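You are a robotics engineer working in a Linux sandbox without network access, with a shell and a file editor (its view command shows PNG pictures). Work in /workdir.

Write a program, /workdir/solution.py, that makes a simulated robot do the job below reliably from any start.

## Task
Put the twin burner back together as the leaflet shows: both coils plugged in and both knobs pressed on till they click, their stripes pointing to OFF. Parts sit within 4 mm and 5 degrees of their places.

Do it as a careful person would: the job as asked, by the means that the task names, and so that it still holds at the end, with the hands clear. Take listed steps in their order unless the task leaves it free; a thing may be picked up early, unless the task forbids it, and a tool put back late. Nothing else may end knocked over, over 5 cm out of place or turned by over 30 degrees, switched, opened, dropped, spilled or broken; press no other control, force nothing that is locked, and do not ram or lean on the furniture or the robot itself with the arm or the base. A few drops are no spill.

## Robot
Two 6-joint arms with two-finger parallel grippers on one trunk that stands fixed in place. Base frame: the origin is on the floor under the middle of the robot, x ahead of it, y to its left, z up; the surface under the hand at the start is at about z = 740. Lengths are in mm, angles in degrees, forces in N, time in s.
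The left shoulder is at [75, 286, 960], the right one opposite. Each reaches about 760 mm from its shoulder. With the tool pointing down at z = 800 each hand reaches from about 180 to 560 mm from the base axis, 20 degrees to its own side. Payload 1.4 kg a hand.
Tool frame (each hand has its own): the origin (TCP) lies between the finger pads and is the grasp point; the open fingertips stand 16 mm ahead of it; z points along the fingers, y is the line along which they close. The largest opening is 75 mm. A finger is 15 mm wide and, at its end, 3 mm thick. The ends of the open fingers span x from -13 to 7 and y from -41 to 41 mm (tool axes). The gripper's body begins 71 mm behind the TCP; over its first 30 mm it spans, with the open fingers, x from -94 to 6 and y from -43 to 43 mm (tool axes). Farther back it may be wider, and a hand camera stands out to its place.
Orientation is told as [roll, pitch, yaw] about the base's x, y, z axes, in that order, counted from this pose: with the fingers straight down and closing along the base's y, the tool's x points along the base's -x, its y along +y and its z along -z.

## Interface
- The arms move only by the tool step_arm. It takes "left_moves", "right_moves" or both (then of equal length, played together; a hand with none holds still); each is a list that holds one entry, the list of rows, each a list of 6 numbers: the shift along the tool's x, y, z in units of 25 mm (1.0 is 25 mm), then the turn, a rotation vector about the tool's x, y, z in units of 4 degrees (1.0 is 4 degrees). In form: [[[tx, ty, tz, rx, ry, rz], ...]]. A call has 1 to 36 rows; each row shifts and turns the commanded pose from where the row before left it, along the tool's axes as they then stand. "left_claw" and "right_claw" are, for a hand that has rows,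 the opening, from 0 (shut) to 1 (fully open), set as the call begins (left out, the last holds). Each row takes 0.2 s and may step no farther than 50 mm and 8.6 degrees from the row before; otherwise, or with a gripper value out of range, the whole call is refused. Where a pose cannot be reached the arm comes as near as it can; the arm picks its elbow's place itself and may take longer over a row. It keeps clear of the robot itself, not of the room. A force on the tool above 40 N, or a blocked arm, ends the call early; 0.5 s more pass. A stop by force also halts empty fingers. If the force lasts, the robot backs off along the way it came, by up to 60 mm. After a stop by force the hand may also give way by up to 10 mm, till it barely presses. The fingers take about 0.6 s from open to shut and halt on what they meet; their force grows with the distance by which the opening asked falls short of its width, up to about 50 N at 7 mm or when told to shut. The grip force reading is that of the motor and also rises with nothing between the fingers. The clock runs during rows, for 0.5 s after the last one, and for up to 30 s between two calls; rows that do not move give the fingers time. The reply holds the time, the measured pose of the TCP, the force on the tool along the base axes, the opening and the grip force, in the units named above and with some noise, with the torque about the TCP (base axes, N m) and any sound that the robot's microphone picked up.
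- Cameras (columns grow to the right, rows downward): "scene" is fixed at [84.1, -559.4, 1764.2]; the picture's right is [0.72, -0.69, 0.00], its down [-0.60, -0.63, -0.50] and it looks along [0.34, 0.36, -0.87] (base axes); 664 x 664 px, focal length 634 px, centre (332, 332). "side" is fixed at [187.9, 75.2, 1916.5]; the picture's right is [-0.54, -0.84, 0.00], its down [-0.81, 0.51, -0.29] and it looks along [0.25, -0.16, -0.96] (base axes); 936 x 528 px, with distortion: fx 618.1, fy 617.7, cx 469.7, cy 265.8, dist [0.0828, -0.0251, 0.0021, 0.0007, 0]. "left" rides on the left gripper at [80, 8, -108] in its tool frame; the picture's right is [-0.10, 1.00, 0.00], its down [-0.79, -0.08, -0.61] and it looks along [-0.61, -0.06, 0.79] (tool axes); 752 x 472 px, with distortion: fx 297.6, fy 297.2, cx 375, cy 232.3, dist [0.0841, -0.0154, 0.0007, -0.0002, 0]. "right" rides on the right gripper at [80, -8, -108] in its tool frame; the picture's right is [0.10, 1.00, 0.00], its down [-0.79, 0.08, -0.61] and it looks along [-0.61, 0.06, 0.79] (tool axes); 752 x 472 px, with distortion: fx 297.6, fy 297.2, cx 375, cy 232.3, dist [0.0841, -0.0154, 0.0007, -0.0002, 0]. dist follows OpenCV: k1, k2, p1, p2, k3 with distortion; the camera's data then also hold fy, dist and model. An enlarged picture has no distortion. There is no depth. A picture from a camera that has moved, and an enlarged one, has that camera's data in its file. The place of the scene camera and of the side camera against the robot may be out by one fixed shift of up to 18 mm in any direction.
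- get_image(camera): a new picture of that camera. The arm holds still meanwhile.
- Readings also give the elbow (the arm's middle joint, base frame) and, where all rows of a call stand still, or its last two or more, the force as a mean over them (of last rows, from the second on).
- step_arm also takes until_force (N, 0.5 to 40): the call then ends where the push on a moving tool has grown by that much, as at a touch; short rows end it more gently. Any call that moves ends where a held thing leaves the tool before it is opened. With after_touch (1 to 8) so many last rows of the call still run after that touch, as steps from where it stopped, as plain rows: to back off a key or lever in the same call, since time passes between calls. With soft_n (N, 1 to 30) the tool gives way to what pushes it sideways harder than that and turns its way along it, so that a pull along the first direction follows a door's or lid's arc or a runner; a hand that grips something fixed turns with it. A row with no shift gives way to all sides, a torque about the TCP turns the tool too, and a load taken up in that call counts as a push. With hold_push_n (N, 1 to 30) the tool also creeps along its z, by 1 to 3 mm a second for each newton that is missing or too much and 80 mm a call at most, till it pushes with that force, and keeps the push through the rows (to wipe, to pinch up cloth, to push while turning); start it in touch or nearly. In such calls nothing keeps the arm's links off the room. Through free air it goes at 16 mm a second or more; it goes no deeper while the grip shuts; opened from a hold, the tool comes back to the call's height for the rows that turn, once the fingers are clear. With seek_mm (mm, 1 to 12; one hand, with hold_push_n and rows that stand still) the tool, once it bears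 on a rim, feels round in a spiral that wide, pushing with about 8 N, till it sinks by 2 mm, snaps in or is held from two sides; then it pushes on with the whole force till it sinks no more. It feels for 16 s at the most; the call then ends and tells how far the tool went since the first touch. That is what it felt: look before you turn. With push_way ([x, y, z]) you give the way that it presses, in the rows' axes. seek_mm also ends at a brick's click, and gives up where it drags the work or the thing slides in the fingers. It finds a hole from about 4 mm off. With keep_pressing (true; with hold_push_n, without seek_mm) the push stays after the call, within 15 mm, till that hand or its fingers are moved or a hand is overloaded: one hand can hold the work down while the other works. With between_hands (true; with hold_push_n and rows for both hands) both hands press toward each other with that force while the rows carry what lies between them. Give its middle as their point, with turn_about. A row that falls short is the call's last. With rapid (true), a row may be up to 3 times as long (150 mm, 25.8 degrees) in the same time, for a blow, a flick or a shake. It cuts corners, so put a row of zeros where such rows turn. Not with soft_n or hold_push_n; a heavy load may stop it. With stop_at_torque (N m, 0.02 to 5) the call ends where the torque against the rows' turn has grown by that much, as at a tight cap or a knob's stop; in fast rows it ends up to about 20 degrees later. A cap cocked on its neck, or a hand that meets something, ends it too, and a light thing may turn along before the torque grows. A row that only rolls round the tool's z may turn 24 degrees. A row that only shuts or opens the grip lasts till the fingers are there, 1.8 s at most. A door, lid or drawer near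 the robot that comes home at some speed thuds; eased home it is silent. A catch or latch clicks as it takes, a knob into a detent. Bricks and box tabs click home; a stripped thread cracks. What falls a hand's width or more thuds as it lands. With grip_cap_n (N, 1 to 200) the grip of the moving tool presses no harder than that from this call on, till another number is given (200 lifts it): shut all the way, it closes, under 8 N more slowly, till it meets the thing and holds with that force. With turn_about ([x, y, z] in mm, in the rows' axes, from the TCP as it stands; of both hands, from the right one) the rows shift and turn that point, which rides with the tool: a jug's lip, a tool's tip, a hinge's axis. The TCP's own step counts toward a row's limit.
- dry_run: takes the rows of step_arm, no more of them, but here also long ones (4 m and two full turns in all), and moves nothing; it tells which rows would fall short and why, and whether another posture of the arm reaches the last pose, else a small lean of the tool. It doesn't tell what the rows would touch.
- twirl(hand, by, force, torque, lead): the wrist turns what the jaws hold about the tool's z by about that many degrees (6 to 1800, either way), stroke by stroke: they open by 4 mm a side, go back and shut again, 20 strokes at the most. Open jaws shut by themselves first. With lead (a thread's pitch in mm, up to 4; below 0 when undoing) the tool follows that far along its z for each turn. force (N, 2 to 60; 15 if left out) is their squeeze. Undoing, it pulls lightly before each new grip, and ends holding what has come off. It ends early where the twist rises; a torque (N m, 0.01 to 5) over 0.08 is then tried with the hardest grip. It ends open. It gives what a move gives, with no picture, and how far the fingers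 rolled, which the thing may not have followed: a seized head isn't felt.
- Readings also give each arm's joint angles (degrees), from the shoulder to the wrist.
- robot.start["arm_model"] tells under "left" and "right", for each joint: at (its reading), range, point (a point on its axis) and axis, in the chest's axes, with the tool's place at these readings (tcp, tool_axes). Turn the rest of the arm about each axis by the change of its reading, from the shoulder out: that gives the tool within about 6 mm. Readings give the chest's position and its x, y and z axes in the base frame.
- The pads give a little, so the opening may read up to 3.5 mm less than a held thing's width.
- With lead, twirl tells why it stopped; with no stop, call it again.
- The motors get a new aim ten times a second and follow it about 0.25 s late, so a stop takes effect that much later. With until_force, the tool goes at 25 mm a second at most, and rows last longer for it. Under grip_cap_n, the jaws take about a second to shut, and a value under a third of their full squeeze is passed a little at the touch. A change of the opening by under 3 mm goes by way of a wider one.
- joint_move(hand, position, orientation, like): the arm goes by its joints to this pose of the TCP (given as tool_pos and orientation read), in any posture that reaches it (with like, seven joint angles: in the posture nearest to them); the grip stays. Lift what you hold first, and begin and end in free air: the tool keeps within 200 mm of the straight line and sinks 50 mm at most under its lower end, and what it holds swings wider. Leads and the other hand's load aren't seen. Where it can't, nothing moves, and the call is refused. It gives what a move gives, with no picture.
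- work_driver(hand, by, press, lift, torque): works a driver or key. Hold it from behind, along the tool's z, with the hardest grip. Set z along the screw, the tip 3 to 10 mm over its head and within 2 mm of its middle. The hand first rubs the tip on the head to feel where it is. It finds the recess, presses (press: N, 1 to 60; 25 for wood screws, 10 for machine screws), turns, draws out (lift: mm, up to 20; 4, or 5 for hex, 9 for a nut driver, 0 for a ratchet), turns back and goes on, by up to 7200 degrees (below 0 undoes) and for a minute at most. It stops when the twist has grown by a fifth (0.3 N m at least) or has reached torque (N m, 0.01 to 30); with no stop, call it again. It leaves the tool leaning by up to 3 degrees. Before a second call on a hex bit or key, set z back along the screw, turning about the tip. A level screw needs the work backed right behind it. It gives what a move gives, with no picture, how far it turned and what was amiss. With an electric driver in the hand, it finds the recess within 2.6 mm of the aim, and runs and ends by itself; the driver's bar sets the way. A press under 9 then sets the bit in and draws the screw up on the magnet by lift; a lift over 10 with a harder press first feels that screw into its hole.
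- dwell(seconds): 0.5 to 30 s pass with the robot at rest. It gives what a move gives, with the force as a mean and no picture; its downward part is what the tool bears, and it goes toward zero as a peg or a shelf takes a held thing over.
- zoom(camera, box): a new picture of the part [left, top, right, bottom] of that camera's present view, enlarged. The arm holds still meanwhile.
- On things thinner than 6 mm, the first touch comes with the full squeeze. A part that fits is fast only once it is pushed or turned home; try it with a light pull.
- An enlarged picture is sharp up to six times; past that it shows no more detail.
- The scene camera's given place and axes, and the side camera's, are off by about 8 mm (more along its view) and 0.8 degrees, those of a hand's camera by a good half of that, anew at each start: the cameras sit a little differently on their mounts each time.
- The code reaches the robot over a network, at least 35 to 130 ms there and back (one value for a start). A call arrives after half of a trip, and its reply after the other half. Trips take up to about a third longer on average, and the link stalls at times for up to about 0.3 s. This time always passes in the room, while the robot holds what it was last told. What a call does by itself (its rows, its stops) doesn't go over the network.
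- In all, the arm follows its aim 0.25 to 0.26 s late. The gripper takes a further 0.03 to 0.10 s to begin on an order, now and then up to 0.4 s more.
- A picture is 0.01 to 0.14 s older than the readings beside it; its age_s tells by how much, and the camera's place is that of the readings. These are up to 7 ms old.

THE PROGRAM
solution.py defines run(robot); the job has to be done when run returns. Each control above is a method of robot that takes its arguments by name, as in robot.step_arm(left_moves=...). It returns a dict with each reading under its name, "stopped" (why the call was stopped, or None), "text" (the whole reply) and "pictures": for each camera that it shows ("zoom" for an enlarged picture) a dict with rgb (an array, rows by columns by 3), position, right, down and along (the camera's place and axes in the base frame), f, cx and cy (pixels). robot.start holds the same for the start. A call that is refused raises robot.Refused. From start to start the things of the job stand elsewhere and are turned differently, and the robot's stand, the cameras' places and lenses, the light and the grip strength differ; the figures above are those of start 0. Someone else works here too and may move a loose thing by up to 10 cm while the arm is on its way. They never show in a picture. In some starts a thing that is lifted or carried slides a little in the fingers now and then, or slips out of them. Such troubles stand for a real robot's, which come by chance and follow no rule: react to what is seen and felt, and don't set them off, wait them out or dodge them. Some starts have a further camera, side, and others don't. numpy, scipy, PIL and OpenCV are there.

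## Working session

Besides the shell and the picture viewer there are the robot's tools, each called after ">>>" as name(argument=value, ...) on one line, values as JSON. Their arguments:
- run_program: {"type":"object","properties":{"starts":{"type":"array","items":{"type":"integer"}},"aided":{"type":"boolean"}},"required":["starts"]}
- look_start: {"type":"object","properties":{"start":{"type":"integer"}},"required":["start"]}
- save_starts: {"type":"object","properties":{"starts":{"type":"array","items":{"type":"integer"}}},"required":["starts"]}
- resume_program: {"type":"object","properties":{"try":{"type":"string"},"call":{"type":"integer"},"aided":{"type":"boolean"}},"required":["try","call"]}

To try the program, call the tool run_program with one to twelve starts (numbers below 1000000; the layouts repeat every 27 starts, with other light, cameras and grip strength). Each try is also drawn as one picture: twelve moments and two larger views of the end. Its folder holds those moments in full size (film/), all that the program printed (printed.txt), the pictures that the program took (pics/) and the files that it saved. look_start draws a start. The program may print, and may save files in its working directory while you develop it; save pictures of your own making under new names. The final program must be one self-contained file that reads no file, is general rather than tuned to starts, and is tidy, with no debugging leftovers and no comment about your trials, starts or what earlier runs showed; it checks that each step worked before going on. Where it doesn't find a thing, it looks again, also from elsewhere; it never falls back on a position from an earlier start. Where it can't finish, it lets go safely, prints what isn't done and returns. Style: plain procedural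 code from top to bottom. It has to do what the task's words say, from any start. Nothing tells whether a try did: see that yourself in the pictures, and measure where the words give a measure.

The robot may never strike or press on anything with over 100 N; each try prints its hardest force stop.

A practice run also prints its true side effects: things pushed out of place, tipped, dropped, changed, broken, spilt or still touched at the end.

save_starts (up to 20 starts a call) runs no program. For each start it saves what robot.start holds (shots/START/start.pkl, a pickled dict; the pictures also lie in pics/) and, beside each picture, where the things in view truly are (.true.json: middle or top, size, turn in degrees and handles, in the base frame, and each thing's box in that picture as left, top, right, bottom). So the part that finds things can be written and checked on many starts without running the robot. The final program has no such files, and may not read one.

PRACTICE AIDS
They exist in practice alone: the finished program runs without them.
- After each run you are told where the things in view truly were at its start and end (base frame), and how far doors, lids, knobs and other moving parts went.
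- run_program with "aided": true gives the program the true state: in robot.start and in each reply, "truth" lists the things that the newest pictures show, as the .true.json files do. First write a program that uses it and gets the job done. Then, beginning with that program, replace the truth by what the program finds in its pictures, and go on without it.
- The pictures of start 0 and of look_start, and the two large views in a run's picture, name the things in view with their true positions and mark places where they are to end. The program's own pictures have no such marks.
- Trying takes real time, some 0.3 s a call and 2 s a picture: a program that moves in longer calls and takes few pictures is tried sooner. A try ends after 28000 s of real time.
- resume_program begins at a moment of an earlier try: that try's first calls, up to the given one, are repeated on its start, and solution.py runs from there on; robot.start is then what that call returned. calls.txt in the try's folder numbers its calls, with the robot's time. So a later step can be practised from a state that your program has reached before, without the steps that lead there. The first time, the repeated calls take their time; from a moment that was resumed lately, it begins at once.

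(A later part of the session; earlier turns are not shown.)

View /tmp/g0.png

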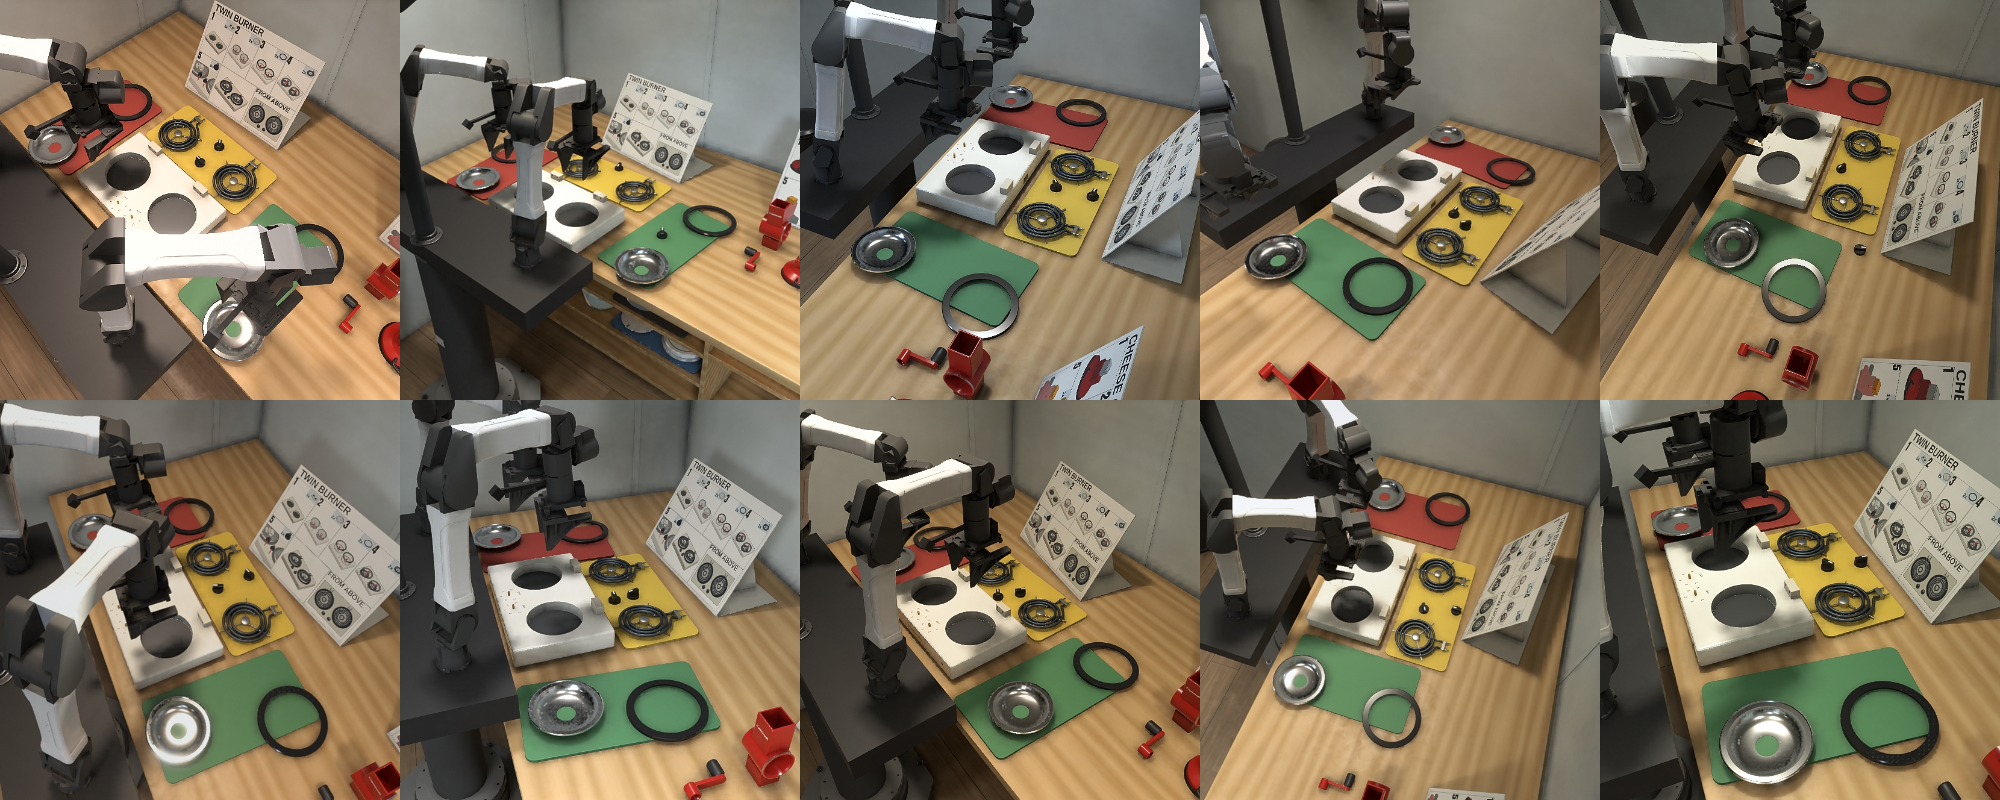

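View /tmp/g1.png

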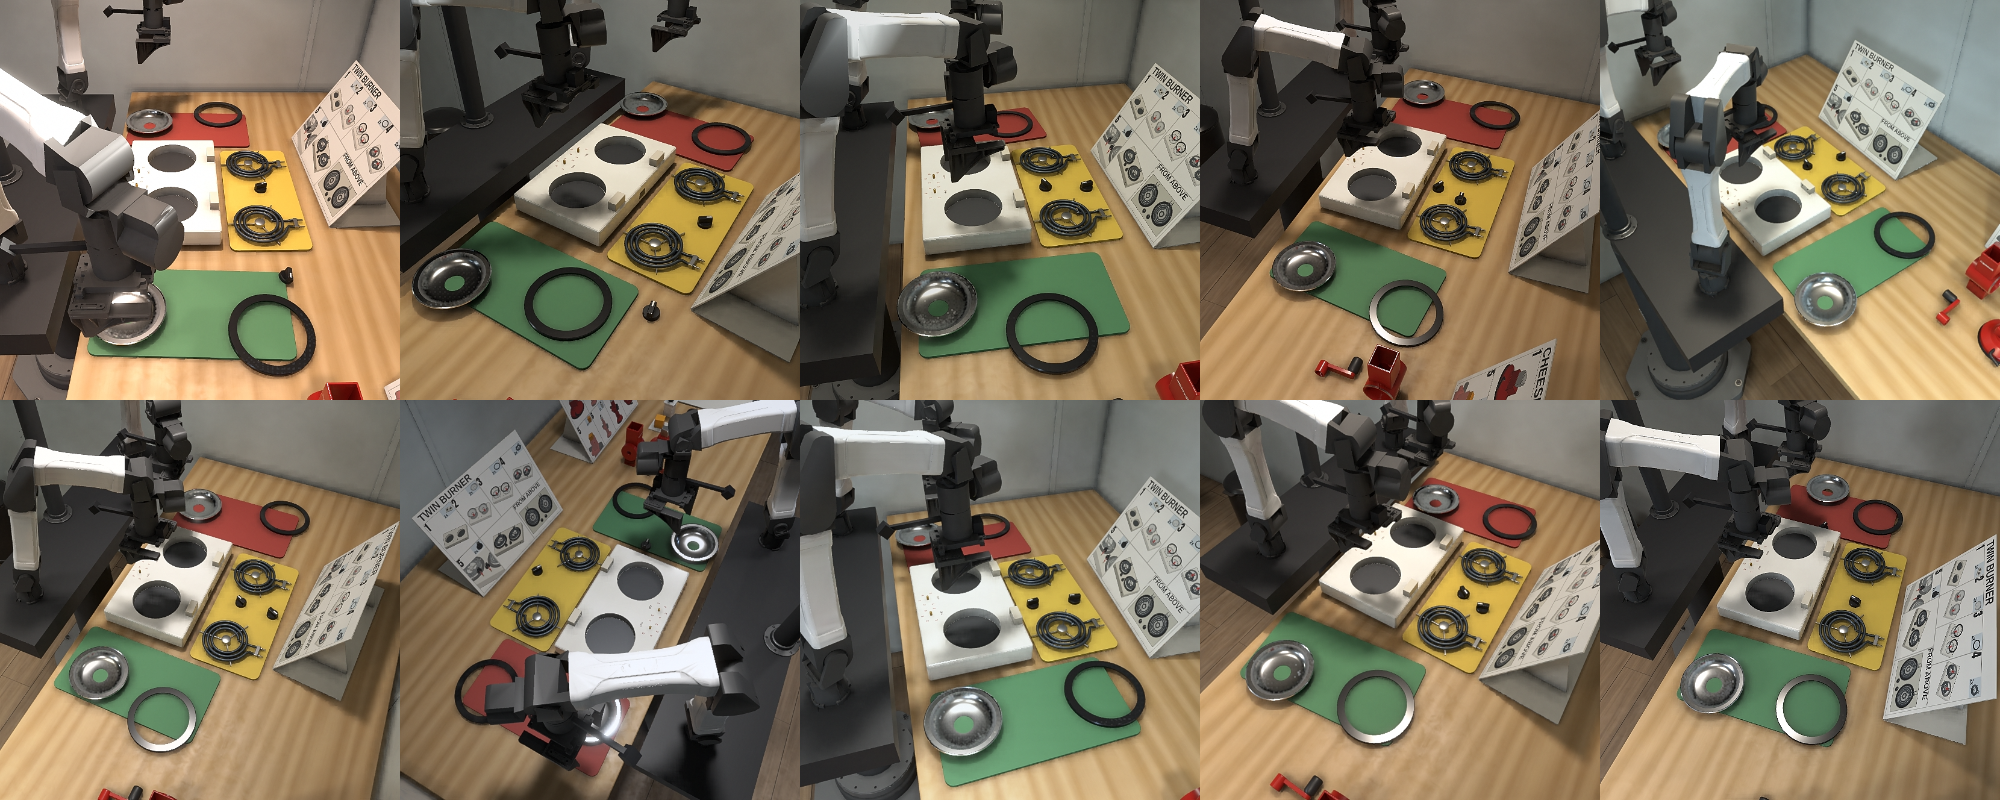

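```bash
cd /workdir; cat > solution.py <<'EOF'
import numpy as np, time, os
def run(robot):
    def show(r, tag):
        print('---', tag, r['stopped'], list(r.get('pictures',{})), [k for k in r if k not in ('text',)] if tag=='first' else '')
        print(r['text'])
    Z=[0,0,0,0,0,0]
    t=time.time()
    r=robot.step_arm(left_moves=[[Z]]); show(r,'first'); print(time.time()-t)
    r=robot.step_arm(left_moves=[[Z,Z,Z]]); print(r['t'],r['left_tool_pos'],r['left_orientation'],r['left_ft_force'])
    for row in ([-2,0,0,0,0,0],[-2,0,0,0,0,0],Z,Z,[2,0,0,0,0,0],[2,0,0,0,0,0],Z,[0,2,0,0,0,0],[0,-2,0,0,0,0],[0,0,2,0,0,0],[0,0,-2,0,0,0]):
        r=robot.step_arm(left_moves=[[row]]); print(row,r['t'],r['left_tool_pos'],r['left_orientation'],r['left_ft_force'])
    for ax in range(3):
      for sg in (1,-1):
        for k in range(8):
            row=[0]*6; row[ax]=sg*0.04
            r=robot.step_arm(left_moves=[[row]]); print(row,r['t'],r['left_tool_pos'],r['left_orientation'],r['left_ft_force'])
    print(time.time()-t)
    r=robot.dry_run(left_moves=[[[-20,0,0,0,0,0]]]); show(r,'first')
    r=robot.dry_run(left_moves=[[[-2,0,0,0,0,0]]]); show(r,'first')
    r=robot.dwell(seconds=1); show(r,'first')
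    r=robot.joint_move(hand='left',position=[300,300,1000],orientation=[0,0,0]); show(r,'first')
    r=robot.step_arm(left_moves=[[Z]]); print(r['t'],r['left_tool_pos'],r['left_orientation'],r['left_ft_force'])
    r=robot.get_image(camera='left'); show(r,'first')
    print(time.time()-t, os.getcwd())
EOF
```

```text
(no output)
```

>>> run_program(starts=[0])

```text
start 0: the program ran to its end; ended at 52 s after 67 calls; force stops 0; side effects: none; picture: runs/003_start0/film.png
truly, at the start (base frame, mm): twin burner base middle [357.0, -40.0, 775.0], turned -90.0 degrees; drip bowl middle [255.0, 327.0, 759.0], turned 157.0 degrees; trim ring middle [550.0, 320.0, 752.0], turned -114.0 degrees; drip bowl middle [266.0, -470.0, 759.0], turned -107.0 degrees; trim ring middle [577.0, -479.0, 750.0], turned 78.0 degrees; heating coil middle [596.0, 87.0, 755.0], turned -90.0 degrees; heat knob middle [556.0, -43.0, 759.0], turned -2.0 degrees; heating coil middle [596.0, -167.0, 755.0], turned -90.0 degrees; heat knob middle [645.0, -40.0, 759.0], turned -55.0 degrees; green cutting board middle [420.0, -405.0, 744.0], turned -89.0 degrees; red cutting board middle [420.0, 313.0, 744.0], turned -90.0 degrees; grater crank middle [506.0, -645.0, 752.0], turned 162.0 degrees; yellow cutting board middle [600.0, -40.0, 744.0], turned -90.0 degrees
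truly, at the end (base frame, mm): twin burner base middle [357.0, -40.0, 775.0], turned -90.0 degrees; drip bowl middle [255.0, 327.0, 759.0], turned 157.0 degrees; trim ring middle [550.0, 320.0, 752.0], turned -114.0 degrees; drip bowl middle [266.0, -470.0, 759.0], turned -107.0 degrees; trim ring middle [577.0, -479.0, 750.0], turned 78.0 degrees; heating coil middle [596.0, 87.0, 755.0], turned -90.0 degrees; heat knob middle [556.0, -43.0, 759.0], turned -2.0 degrees; heating coil middle [596.0, -167.0, 755.0], turned -90.0 degrees; heat knob middle [645.0, -40.0, 759.0], turned -55.0 degrees; red cutting board middle [420.0, 313.0, 744.0], turned -90.0 degrees; green cutting board middle [420.0, -405.0, 744.0], turned -89.0 degrees; grater crank middle [506.0, -645.0, 752.0], turned 162.0 degrees
rt by 374.0 mm and 0.0 degrees; no clear posture reaches the last pose from here)
--- first None [] ['stopped', 'every row is in reach', 'pictures']
every row is in reach
--- first None [] ['stopped', 't', 'left_tool_pos', 'left_orientation', 'left_ft_force', 'left_mean force', 'left_moment', 'left_width', 'left_grip_force', 'left_joint angles', 'left_elbow', 'right_tool_pos', 'right_orientation', 'right_ft_force', 'right_mean force', 'right_moment', 'right_width', 'right_grip_force', 'right_joint angles', 'right_elbow', 'chest position', 'chest axes', 'pictures']
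t: 50.1
left_tool_pos: [261.8, 71.7, 977.2]
left_orientation: [-1.7, -0.1, -0.9]
left_ft_force: [-1.7, 3.6, -2.0]
left_mean force: [-1.94, 2.49, -3.03]
left_moment: [-0.09, -0.08, -0.04]
left_width: 75.2
left_grip_force: 0.2
left_joint angles: [42.3, 12.9, 0.0, 90.9, 75.1, 88.8, 41.5]
left_elbow: [120.8, 247.0, 1218.4]
right_tool_pos: [244.7, -481.9, 1007.0]
right_orientation: [0.3, 0.6, -0.7]
right_ft_force: [0.4, 0.3, -0.3]
right_mean force: [0.11, -0.31, 0.19]
right_moment: [0.0, 0.03, -0.01]
right_width: 74.7
right_grip_force: 0.0
right_joint angles: [-38.5, 5.3, 0.0, 93.0, 82.4, 90.1, -37.8]
right_elbow: [95.9, -326.3, 1221.7]
chest position: [0.0, 0.0, 960.1]
chest axes: [[1.0, 0.0, 0.0], [0.0, 1.0, 0.0], [0.0, 0.0, 1.0]]
--- first None [] ['stopped', 't', 'left_tool_pos', 'left_orientation', 'left_ft_force', 'left_moment', 'left_width', 'left_grip_force', 'left_joint angles', 'left_elbow', 'right_tool_pos', 'right_orientation', 'right_ft_force', 'right_moment', 'right_width', 'right_grip_force', 'right_joint angles', 'right_elbow', 'chest position', 'chest axes', 'pictures']
t: 51.4
left_tool_pos: [310.4, 296.9, 998.8]
left_orientation: [-0.2, -1.1, 2.4]
left_ft_force: [7.5, -0.5, 2.7]
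left_moment: [0.0, -0.14, 0.09]
left_width: 75.2
left_grip_force: 0.1
left_joint angles: [0.1, 3.9, 0.0, 96.1, 78.9, 89.8, 2.5]
left_elbow: [97.6, 302.3, 1224.0]
right_tool_pos: [244.8, -481.8, 1007.0]
right_orientation: [0.3, 0.6, -0.7]
right_ft_force: [0.3, -1.1, 0.3]
right_moment: [0.03, 0.01, -0.01]
right_width: 74.7
right_grip_force: 0.1
right_joint angles: [-38.5, 5.3, 0.0, 93.0, 82.4, 90.1, -37.8]
right_elbow: [95.9, -326.3, 1221.7]
chest position: [0.0, 0.0, 960.1]
chest axes: [[1.0, 0.0001, 0.0], [-0.0001, 1.0, 0.0], [0.0, 0.0, 1.0]]
52.2 [309.3, 298.8, 998.1] [-0.2, -0.9, 0.6] [7.5, -0.4, 3.2]
--- first None ['left'] ['stopped', 'taken', 'pictures']
taken
84.19506025314331 /workdir/runs/003_start0
```

```bash
cd /workdir; cat runs/003_start0/printed.txt | head -100; ls runs/003_start0/pics
```

```text
--- first None [] ['stopped', 't', 'left_tool_pos', 'left_orientation', 'left_ft_force', 'left_mean force', 'left_moment', 'left_width', 'left_grip_force', 'left_joint angles', 'left_elbow', 'right_tool_pos', 'right_orientation', 'right_ft_force', 'right_mean force', 'right_moment', 'right_width', 'right_grip_force', 'right_joint angles', 'right_elbow', "left joints allow a turn about the tool's z of", 'chest position', 'chest axes', 'pictures']
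t: 0.8
left_tool_pos: [261.1, 71.9, 981.6]
left_orientation: [-1.6, 0.0, -0.8]
left_ft_force: [0.1, 1.3, -0.4]
left_mean force: [0.03, 0.18, -0.09]
left_moment: [-0.02, 0.01, -0.02]
left_width: 75.2
left_grip_force: 0.0
left_joint angles: [42.4, 12.8, 0.0, 90.0, 76.1, 88.8, 41.6]
left_elbow: [119.5, 243.8, 1217.9]
right_tool_pos: [244.7, -481.9, 1007.0]
right_orientation: [0.3, 0.6, -0.7]
right_ft_force: [0.2, -0.5, -0.7]
right_mean force: [-0.19, -0.09, -0.17]
right_moment: [0.0, 0.01, -0.02]
right_width: 74.7
right_grip_force: 0.0
right_joint angles: [-38.5, 5.2, 0.0, 93.0, 82.4, 90.1, -37.8]
right_elbow: [95.9, -326.3, 1221.7]
left joints allow a turn about the tool's z of: [170.0, -70.0]
chest position: [0.0, 0.0, 960.1]
chest axes: [[1.0, 0.0, 0.0], [0.0, 1.0, 0.0], [0.0, 0.0, 1.0]]
1.391190528869629
2.0 [261.1, 71.9, 981.6] [-1.6, 0.0, -0.8] [0.4, 0.3, -0.5]
[-2, 0, 0, 0, 0, 0] 2.8 [311.9, 69.4, 981.3] [-2.4, -1.3, 0.6] [-6.6, 5.1, -4.3]
[-2, 0, 0, 0, 0, 0] 3.6 [365.6, 66.6, 981.3] [-2.7, -2.2, 0.5] [-7.8, 4.9, -5.7]
[0, 0, 0, 0, 0, 0] 4.4 [360.9, 70.4, 982.5] [-2.0, -1.1, -0.1] [-9.4, 5.6, -4.9]
[0, 0, 0, 0, 0, 0] 5.2 [360.9, 70.3, 982.5] [-2.0, -1.1, -0.1] [-9.2, 5.5, -5.3]
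[2, 0, 0, 0, 0, 0] 5.9 [308.7, 75.4, 975.8] [0.4, 2.5, -1.9] [6.4, -4.9, 3.1]
[2, 0, 0, 0, 0, 0] 6.7 [260.5, 75.4, 979.8] [-0.2, 1.6, -2.2] [4.4, -4.8, 4.0]
[0, 0, 0, 0, 0, 0] 7.5 [262.1, 72.6, 979.0] [-0.7, 1.1, -1.4] [5.9, -5.2, 3.9]
[0, 2, 0, 0, 0, 0] 8.3 [260.5, 121.3, 978.1] [-0.5, 1.2, 0.8] [4.8, -3.5, 3.6]
[0, -2, 0, 0, 0, 0] 9.1 [259.6, 77.6, 980.8] [-1.7, -0.1, -2.2] [-4.8, 4.3, -3.3]
[0, 0, 2, 0, 0, 0] 9.9 [255.5, 78.5, 938.9] [-0.6, 1.2, -1.4] [-0.3, 0.2, 2.1]
[0, 0, -2, 0, 0, 0] 10.7 [268.9, 67.7, 975.3] [-2.9, -1.5, -1.4] [-1.3, 0.6, -3.1]
[0.04, 0, 0, 0, 0, 0] 11.4 [263.3, 72.2, 976.2] [-1.7, -0.1, -1.3] [-0.7, 1.2, -2.7]
[0.04, 0, 0, 0, 0, 0] 12.3 [263.2, 72.1, 976.4] [-1.7, -0.1, -1.3] [2.1, 0.4, -1.8]
[0.04, 0, 0, 0, 0, 0] 13.1 [263.1, 71.8, 976.5] [-1.7, -0.2, -1.1] [1.2, -0.4, -1.5]
[0.04, 0, 0, 0, 0, 0] 13.9 [262.4, 71.4, 976.4] [-1.7, -0.2, -1.1] [1.9, -0.4, -0.9]
[0.04, 0, 0, 0, 0, 0] 14.7 [262.3, 71.3, 976.4] [-1.8, -0.2, -1.1] [3.2, -1.8, -0.3]
[0.04, 0, 0, 0, 0, 0] 15.4 [261.7, 70.4, 976.6] [-1.8, -0.2, -1.0] [5.8, -2.9, 0.3]
[0.04, 0, 0, 0, 0, 0] 16.2 [261.1, 69.6, 976.8] [-1.8, -0.2, -1.0] [4.4, -2.6, -0.2]
[0.04, 0, 0, 0, 0, 0] 17.0 [260.6, 69.1, 976.9] [-1.8, -0.2, -1.0] [6.1, -2.3, 0.5]
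[-0.04, 0, 0, 0, 0, 0] 17.8 [260.6, 69.2, 976.8] [-1.8, -0.1, -1.0] [4.5, -1.6, -0.1]
[-0.04, 0, 0, 0, 0, 0] 18.6 [260.5, 69.2, 976.8] [-1.8, -0.1, -1.0] [4.5, -2.1, -0.1]
[-0.04, 0, 0, 0, 0, 0] 19.4 [260.6, 69.3, 976.8] [-1.7, -0.1, -1.0] [3.4, -1.7, -1.1]
[-0.04, 0, 0, 0, 0, 0] 20.2 [260.9, 69.6, 976.8] [-1.7, -0.1, -0.9] [1.3, -0.4, -1.8]
[-0.04, 0, 0, 0, 0, 0] 20.9 [260.7, 69.8, 976.5] [-1.7, -0.1, -0.9] [-0.5, -0.5, -2.7]
[-0.04, 0, 0, 0, 0, 0] 21.7 [260.8, 69.9, 976.6] [-1.7, -0.1, -0.9] [-0.2, 0.1, -1.2]
[-0.04, 0, 0, 0, 0, 0] 22.5 [261.3, 70.6, 976.7] [-1.7, -0.1, -0.8] [-2.2, 1.5, -3.0]
[-0.04, 0, 0, 0, 0, 0] 23.3 [261.4, 70.8, 976.7] [-1.7, -0.1, -0.8] [-3.1, 2.6, -2.9]
[0, 0.04, 0, 0, 0, 0] 24.1 [261.6, 71.0, 976.8] [-1.7, -0.1, -0.7] [-2.2, 0.8, -2.9]
[0, 0.04, 0, 0, 0, 0] 24.9 [261.6, 71.0, 976.9] [-1.7, -0.1, -0.7] [-1.6, 1.0, -3.1]
[0, 0.04, 0, 0, 0, 0] 25.6 [261.7, 71.1, 977.0] [-1.7, -0.1, -0.7] [-1.7, -1.1, -2.0]
[0, 0.04, 0, 0, 0, 0] 26.4 [261.9, 71.0, 976.9] [-1.7, -0.1, -0.7] [0.7, -2.5, 0.0]
[0, 0.04, 0, 0, 0, 0] 27.2 [262.4, 71.5, 977.0] [-1.7, -0.1, -0.6] [0.3, -1.9, -0.4]
[0, 0.04, 0, 0, 0, 0] 28.0 [262.9, 72.2, 977.2] [-1.7, -0.1, -0.5] [1.7, -3.1, -0.4]
[0, 0.04, 0, 0, 0, 0] 28.8 [263.0, 72.3, 977.3] [-1.7, -0.1, -0.6] [2.5, -5.3, 1.7]
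[0, 0.04, 0, 0, 0, 0] 29.6 [263.8, 73.2, 977.0] [-1.7, -0.1, -0.6] [2.7, -4.3, 0.8]
[0, -0.04, 0, 0, 0, 0] 30.4 [263.8, 73.2, 977.0] [-1.7, -0.1, -0.6] [1.8, -3.5, 1.0]
[0, -0.04, 0, 0, 0, 0] 31.1 [263.8, 73.2, 977.0] [-1.7, -0.1, -0.6] [2.7, -3.3, 0.7]
[0, -0.04, 0, 0, 0, 0] 31.9 [263.7, 73.1, 977.1] [-1.7, -0.1, -0.6] [3.3, -2.3, 0.2]
[0, -0.04, 0, 0, 0, 0] 32.7 [263.6, 73.1, 977.0] [-1.7, -0.1, -0.6] [1.4, -1.8, -1.2]
[0, -0.04, 0, 0, 0, 0] 33.5 [263.3, 72.8, 977.0] [-1.7, -0.1, -0.6] [0.1, -0.3, -2.1]
[0, -0.04, 0, 0, 0, 0] 34.3 [263.1, 72.7, 977.3] [-1.7, -0.1, -0.7] [0.2, -0.2, -1.7]
[0, -0.04, 0, 0, 0, 0] 35.1 [262.6, 72.2, 977.3] [-1.7, -0.1, -0.8] [-1.0, 1.2, -1.0]
[0, -0.04, 0, 0, 0, 0] 35.8 [262.4, 72.1, 977.5] [-1.7, -0.1, -0.8] [-2.1, 2.2, -2.8]
[0, 0, 0.04, 0, 0, 0] 36.6 [262.5, 71.9, 977.5] [-1.7, -0.1, -0.8] [-0.9, 1.4, -0.8]
[0, 0, 0.04, 0, 0, 0] 37.4 [262.5, 71.9, 977.6] [-1.7, -0.2, -0.8] [-2.2, 1.7, -3.2]
[0, 0, 0.04, 0, 0, 0] 38.2 [262.7, 71.6, 977.5] [-1.8, -0.2, -0.8] [-0.9, 0.6, -1.3]
[0, 0, 0.04, 0, 0, 0] 39.0 [262.7, 71.4, 977.3] [-1.8, -0.2, -0.8] [2.4, -1.5, 0.7]
[0, 0, 0.04, 0, 0, 0] 39.8 [262.7, 71.3, 977.2] [-1.8, -0.3, -0.8] [2.5, -1.3, 1.1]
[0, 0, 0.04, 0, 0, 0] 40.6 [262.7, 71.3, 977.2] [-1.8, -0.3, -0.8] [2.1, -0.8, 0.7]
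[0, 0, 0.04, 0, 0, 0] 41.4 [262.7, 71.2, 977.1] [-1.9, -0.3, -0.8] [2.1, -1.0, 2.0]
[0, 0, 0.04, 0, 0, 0] 42.1 [262.7, 71.1, 977.0] [-1.9, -0.3, -0.8] [3.7, -2.1, 2.7]
[0, 0, -0.04, 0, 0, 0] 43.0 [262.7, 71.1, 977.0] [-1.8, -0.3, -0.8] [2.7, -2.0, 2.8]
[0, 0, -0.04, 0, 0, 0] 43.7 [262.6, 71.2, 977.0] [-1.8, -0.3, -0.8] [2.3, -1.3, 2.5]
[0, 0, -0.04, 0, 0, 0] 44.5 [262.4, 71.4, 977.0] [-1.8, -0.2, -0.8] [1.2, 0.3, 0.3]
[0, 0, -0.04, 0, 0, 0] 45.3 [262.4, 71.4, 977.0] [-1.8, -0.2, -0.9] [0.2, -0.3, 1.0]
[0, 0, -0.04, 0, 0, 0] 46.1 [262.2, 71.5, 977.0] [-1.8, -0.2, -0.9] [-0.9, 1.6, -1.2]
[0, 0, -0.04, 0, 0, 0] 46.9 [261.9, 71.7, 976.9] [-1.7, -0.1, -0.9] [-0.6, 1.3, -1.4]
[0, 0, -0.04, 0, 0, 0] 47.6 [261.8, 71.8, 977.0] [-1.7, -0.1, -0.9] [-1.0, 1.5, -2.7]
[0, 0, -0.04, 0, 0, 0] 48.4 [261.7, 71.8, 977.1] [-1.7, -0.1, -0.9] [-0.9, 3.1, -2.4]
76.01107263565063
--- first None [] ['stopped', 'left hand would fall short', 'pictures']
left hand would fall short: row 1 (row 1: joint 4 at its end (1 is at the shoulder); short by 374.0 mm and 0.0 degrees; no clear posture reaches the last pose from here)
--- first None [] ['stopped', 'every row is in reach', 'pictures']
every row is in reach
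--- first None [] ['stopped', 't', 'left_tool_pos', 'left_orientation', 'left_ft_force', 'left_mean force', 'left_moment', 'left_width', 'left_grip_force', 'left_joint angles', 'left_elbow', 'right_tool_pos', 'right_orientation', 'right_ft_force', 'right_mean force', 'right_moment', 'right_width', 'right_grip_force', 'right_joint angles', 'right_elbow', 'chest position', 'chest axes', 'pictures']
t: 50.1
left_tool_pos: [261.8, 71.7, 977.2]
left_orientation: [-1.7, -0.1, -0.9]
left_ft_force: [-1.7, 3.6, -2.0]
left_mean force: [-1.94, 2.49, -3.03]
left_moment: [-0.09, -0.08, -0.04]
left_width: 75.2
left_grip_force: 0.2
left_joint angles: [42.3, 12.9, 0.0, 90.9, 75.1, 88.8, 41.5]
left_elbow: [120.8, 247.0, 1218.4]
000_left.json
000_left.png
000_right.json
000_right.png
000_scene.json
000_scene.png
000_side.json
000_side.png
076_left.json
076_left.png
```

```bash
mkdir -p /workdir/dev; cd /workdir/dev; cat > kin.py <<'EOF'
import numpy as np
from scipy.spatial.transform import Rotation as Rot
DOWN = np.diag([-1.0, 1.0, -1.0])
JOINTS = [0, 1, 3, 4, 5, 6]

def frame(R=np.eye(3), p=(0, 0, 0)):
    T = np.eye(4); T[:3, :3] = R; T[:3, 3] = p
    return T
def rotv(v):
    return Rot.from_rotvec(v).as_matrix()
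def logr(R):
    return Rot.from_matrix(R).as_rotvec()
def rpy(r, p, y):
    return Rot.from_euler('xyz', [r, p, y], degrees=True).as_matrix() @ DOWN
def read_pose(r, hand):
    return frame(rpy(*r[hand + '_orientation']), r[hand + '_tool_pos'])
def arm_model(start, hand):
    m = start['arm_model'][hand]
    chest = np.array(start['chest position'], float)
    ax = np.array(m['axis'], float)[JOINTS]
    R = Rot.from_matrix(np.array(m['tool_axes']).T).as_matrix()
    return dict(at=np.radians(m['at'])[JOINTS], lim=np.radians(m['range'])[JOINTS], point=np.array(m['point'])[JOINTS] + chest,
                axis=ax / np.linalg.norm(ax, axis=1)[:, None], tool=frame(R, np.array(m['tcp']) + chest))
def fk(m, q, jac=False):
    T = np.eye(4); axes = []; pts = []
    for a, p, d in zip(m['axis'], m['point'], q - m['at']):
        axes.append(T[:3, :3] @ a); pts.append(T[:3, :3] @ p + T[:3, 3])
        K = np.array([[0, -a[2], a[1]], [a[2], 0, -a[0]], [-a[1], a[0], 0]])
        R = np.eye(3) + np.sin(d) * K + (1 - np.cos(d)) * K @ K
        T = T @ frame(R, p - R @ p)
    T = T @ m['tool']
    if not jac:
        return T
    axes = np.array(axes)
    return T, np.vstack([np.cross(axes, T[:3, 3] - np.array(pts)).T, axes.T])
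def ik(m, T, q, iters=40, clip=True):
    w = np.array([1, 1, 1, 200, 200, 200.])
    q = np.array(q, float)
    for _ in range(iters):
        F, J = fk(m, q, True)
        e = np.r_[T[:3, 3] - F[:3, 3], logr(T[:3, :3] @ F[:3, :3].T)] * w
        if np.abs(e).max() < 0.005:
            break
        J = J * w[:, None]
        dq = np.linalg.solve(J.T @ J + 4.0 * np.eye(6), J.T @ e)
        q = q + dq * min(1, 0.4 / np.abs(dq).max())
        if clip:
            q = np.clip(q, m['lim'][:, 0], m['lim'][:, 1])
    return q, np.abs(e).max()
def row_between(A, B):
    return np.r_[A[:3, :3].T @ (B[:3, 3] - A[:3, 3]) / 25, np.degrees(logr(A[:3, :3].T @ B[:3, :3])) / 4].tolist()
def line(A, B, step=40, turn=7):
    v = logr(A[:3, :3].T @ B[:3, :3]); d = B[:3, 3] - A[:3, 3]
    n = max(1, int(np.ceil(max(np.linalg.norm(d) / step, np.degrees(np.linalg.norm(v)) / turn))))
    return [frame(A[:3, :3] @ rotv(v * k / n), A[:3, 3] + d * k / n) for k in range(1, n + 1)]
EOF
cat > logw.py <<'EOF'
import pickle, time as _time
class Logged:
    def __init__(self, robot):
        self._r = robot; self.start = robot.start; self.Refused = robot.Refused; self.log = []; self.tag = None
        self._f = open('log.pkl', 'wb'); pickle.dump(('start', {}, robot.start, None), self._f); self._f.flush()
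    def __getattr__(self, name):
        fn = getattr(self._r, name)
        def call(**kw):
            r = fn(**kw)
            pickle.dump((name, kw, r, self.tag), self._f); self._f.flush()
            return r
        return call
def load_log(path):
    out = []
    with open(path, 'rb') as f:
        while True:
            try: out.append(pickle.load(f))
            except EOFError: return out
EOF
cat > e1.py <<'EOF'
def run(robot):
    robot = Logged(robot)
    H = ('left', 'right')
    M = {h: arm_model(robot.start, h) for h in H}
    cmd = {h: read_pose(robot.start, h) for h in H}
    def go(tg, still=1):
        paths = {h: line(cmd[h], tg[h]) for h in H}
        n = max(len(p) for p in paths.values()) + still
        kw = {}
        for h in H:
            p = [cmd[h]] + paths[h] + [tg[h]] * (n - len(paths[h]))
            kw[h + '_moves'] = [[row_between(a, b) for a, b in zip(p, p[1:])]]
            cmd[h] = tg[h]
        robot.tag = {h: cmd[h].copy() for h in H}
        return robot.step_arm(**kw)
    for P in ({'left': frame(rpy(0, 0, -10), [330, 130, 900]), 'right': frame(rpy(0, 0, 10), [330, -200, 900])},
              {'left': frame(rpy(0, -30, 0), [560, 300, 830]), 'right': frame(rpy(0, -30, 0), [560, -300, 830])}):
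        go(P, 3)
        q0 = {h: ik(M[h], P[h], M[h]['at'])[0] for h in H}
        sg = np.array([1, 1, -1, 1, 1, 1])
        for d in [-3, -2.5, -2, -1.5, -1, -.5, 0, .5, 1, 1.25, 1.5, 1.75, 2, 2.1, 2.2, 2.3, 2.4, 2.5, 3, 2.5, 2, 1.5, 1, .5, 0, -.5, -1, -2]:
            go({h: fk(M[h], q0[h] + np.radians(d) * sg) for h in H}, 2)
        go(P, 3)
        for h in H: robot.get_image(camera=h)
EOF
cat > mk.sh <<'EOF'
#!/bin/bash
cd /workdir/dev; cat "$@" > ../solution.py
EOF
chmod +x mk.sh; ./mk.sh kin.py logw.py e1.py
```

```text
(no output)
```

>>> run_program(starts=[0,2,5], aided=true)

```text
start 0: the program ran to its end; ended at 76 s after 64 calls; force stops 0; side effects: none; picture: runs/004_start0/film.png
truly, at the start (base frame, mm): twin burner base middle [357.0, -40.0, 775.0], turned -90.0 degrees; drip bowl middle [255.0, 327.0, 759.0], turned 157.0 degrees; trim ring middle [550.0, 320.0, 752.0], turned -114.0 degrees; drip bowl middle [266.0, -470.0, 759.0], turned -107.0 degrees; trim ring middle [577.0, -479.0, 750.0], turned 78.0 degrees; heating coil middle [596.0, 87.0, 755.0], turned -90.0 degrees; heat knob middle [556.0, -43.0, 759.0], turned -2.0 degrees; heating coil middle [596.0, -167.0, 755.0], turned -90.0 degrees; heat knob middle [645.0, -40.0, 759.0], turned -55.0 degrees; green cutting board middle [420.0, -405.0, 744.0], turned -89.0 degrees; red cutting board middle [420.0, 313.0, 744.0], turned -90.0 degrees; grater crank middle [506.0, -645.0, 752.0], turned 162.0 degrees; yellow cutting board middle [600.0, -40.0, 744.0], turned -90.0 degrees
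truly, at the end (base frame, mm): twin burner base middle [357.0, -40.0, 775.0], turned -90.0 degrees; drip bowl middle [255.0, 327.0, 759.0], turned 157.0 degrees; trim ring middle [550.0, 320.0, 752.0], turned -114.0 degrees; drip bowl middle [266.0, -470.0, 759.0], turned -107.0 degrees; trim ring middle [577.0, -479.0, 750.0], turned 78.0 degrees; heating coil middle [596.0, 87.0, 755.0], turned -90.0 degrees; heat knob middle [556.0, -43.0, 759.0], turned -2.0 degrees; heating coil middle [596.0, -167.0, 755.0], turned -90.0 degrees; heat knob middle [645.0, -40.0, 759.0], turned -55.0 degrees; red cutting board middle [420.0, 313.0, 744.0], turned -90.0 degrees; green cutting board middle [420.0, -405.0, 744.0], turned -89.0 degrees; yellow cutting board middle [600.0, -40.0, 744.0], turned -90.0 degrees; grater crank middle [506.0, -645.0, 752.0], turned 162.0 degrees; grater housing middle [620.0, -660.0, 816.0], turned -90.0 degrees; twin burner leaflet middle [859.0, 38.0, 873.0], turned -87.0 degrees

start 2: the program ran to its end; ended at 75 s after 64 calls; force stops 0; side effects: none; picture: runs/004_start2/film.png
truly, at the start (base frame, mm): twin burner base middle [357.0, 10.0, 775.0], turned -90.0 degrees; drip bowl middle [250.0, 419.0, 759.0], turned 158.0 degrees; trim ring middle [501.0, 447.0, 752.0], turned 155.0 degrees; drip bowl middle [271.0, -387.0, 759.0], turned -113.0 degrees; trim ring middle [555.0, -429.0, 751.0], turned -110.0 degrees; heating coil middle [596.0, 137.0, 755.0], turned -90.0 degrees; heat knob middle [565.0, 29.0, 759.0], turned 41.0 degrees; heating coil middle [596.0, -117.0, 755.0], turned -90.0 degrees; heat knob middle [671.0, 34.0, 759.0], turned -5.0 degrees; green cutting board middle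 [425.0, -344.0, 744.0], turned -95.0 degrees; red cutting board middle [399.0, 349.0, 744.0], turned -90.0 degrees; yellow cutting board middle [600.0, 10.0, 744.0], turned -90.0 degrees
truly, at the end (base frame, mm): twin burner base middle [357.0, 10.0, 775.0], turned -90.0 degrees; drip bowl middle [250.0, 419.0, 759.0], turned 158.0 degrees; trim ring middle [501.0, 447.0, 752.0], turned 155.0 degrees; drip bowl middle [271.0, -387.0, 759.0], turned -113.0 degrees; trim ring middle [555.0, -429.0, 751.0], turned -110.0 degrees; heating coil middle [596.0, 137.0, 755.0], turned -90.0 degrees; heat knob middle [565.0, 29.0, 759.0], turned 41.0 degrees; heating coil middle [596.0, -117.0, 755.0], turned -90.0 degrees; heat knob middle [671.0, 34.0, 759.0], turned -5.0 degrees; green cutting board middle [425.0, -344.0, 744.0], turned -95.0 degrees; red cutting board middle [399.0, 349.0, 744.0], turned -90.0 degrees; grater crank middle [506.0, -595.0, 752.0], turned 162.0 degrees; yellow cutting board middle [600.0, 10.0, 744.0], turned -90.0 degrees; grater housing middle [620.0, -610.0, 816.0], turned -90.0 degrees; twin burner leaflet middle [849.0, 37.0, 873.0], turned -89.0 degrees

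start 5: the program ran to its end; ended at 74 s after 64 calls; force stops 0; side effects: none; picture: runs/004_start5/film.png
truly, at the start (base frame, mm): twin burner base middle [357.0, 60.0, 775.0], turned -90.0 degrees; drip bowl middle [282.0, 432.0, 759.0], turned 51.0 degrees; trim ring middle [602.0, 383.0, 752.0], turned -180.0 degrees; drip bowl middle [293.0, -271.0, 759.0], turned -122.0 degrees; trim ring middle [556.0, -360.0, 751.0], turned 142.0 degrees; heating coil middle [596.0, 187.0, 755.0], turned -90.0 degrees; heat knob middle [560.0, 69.0, 759.0], turned 66.0 degrees; heating coil middle [596.0, -67.0, 755.0], turned -90.0 degrees; heat knob middle [667.0, 74.0, 759.0], turned 13.0 degrees; red cutting board middle [423.0, 387.0, 744.0], turned -90.0 degrees; green cutting board middle [428.0, -275.0, 744.0], turned -92.0 degrees; yellow cutting board middle [600.0, 60.0, 744.0], turned -90.0 degrees
truly, at the end (base frame, mm): twin burner base middle [357.0, 60.0, 775.0], turned -90.0 degrees; drip bowl middle [282.0, 432.0, 759.0], turned 51.0 degrees; trim ring middle [602.0, 383.0, 752.0], turned -180.0 degrees; drip bowl middle [293.0, -271.0, 759.0], turned -122.0 degrees; trim ring middle [556.0, -360.0, 751.0], turned 142.0 degrees; heating coil middle [596.0, 187.0, 755.0], turned -90.0 degrees; heat knob middle [560.0, 69.0, 759.0], turned 66.0 degrees; heating coil middle [596.0, -67.0, 755.0], turned -90.0 degrees; heat knob middle [667.0, 74.0, 759.0], turned 13.0 degrees; green cutting board middle [428.0, -275.0, 744.0], turned -92.0 degrees; red cutting board middle [423.0, 387.0, 744.0], turned -90.0 degrees; grater crank middle [506.0, -545.0, 752.0], turned 162.0 degrees; yellow cutting board middle [600.0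, 60.0, 744.0], turned -90.0 degrees; grater housing middle [620.0, -560.0, 816.0], turned -90.0 degrees; twin burner leaflet middle [847.0, -16.0, 873.0], turned -82.0 degrees
```

```bash
ls /workdir/runs
```

```text
002_start0
003_start0
004_start0
004_start2
004_start5
```

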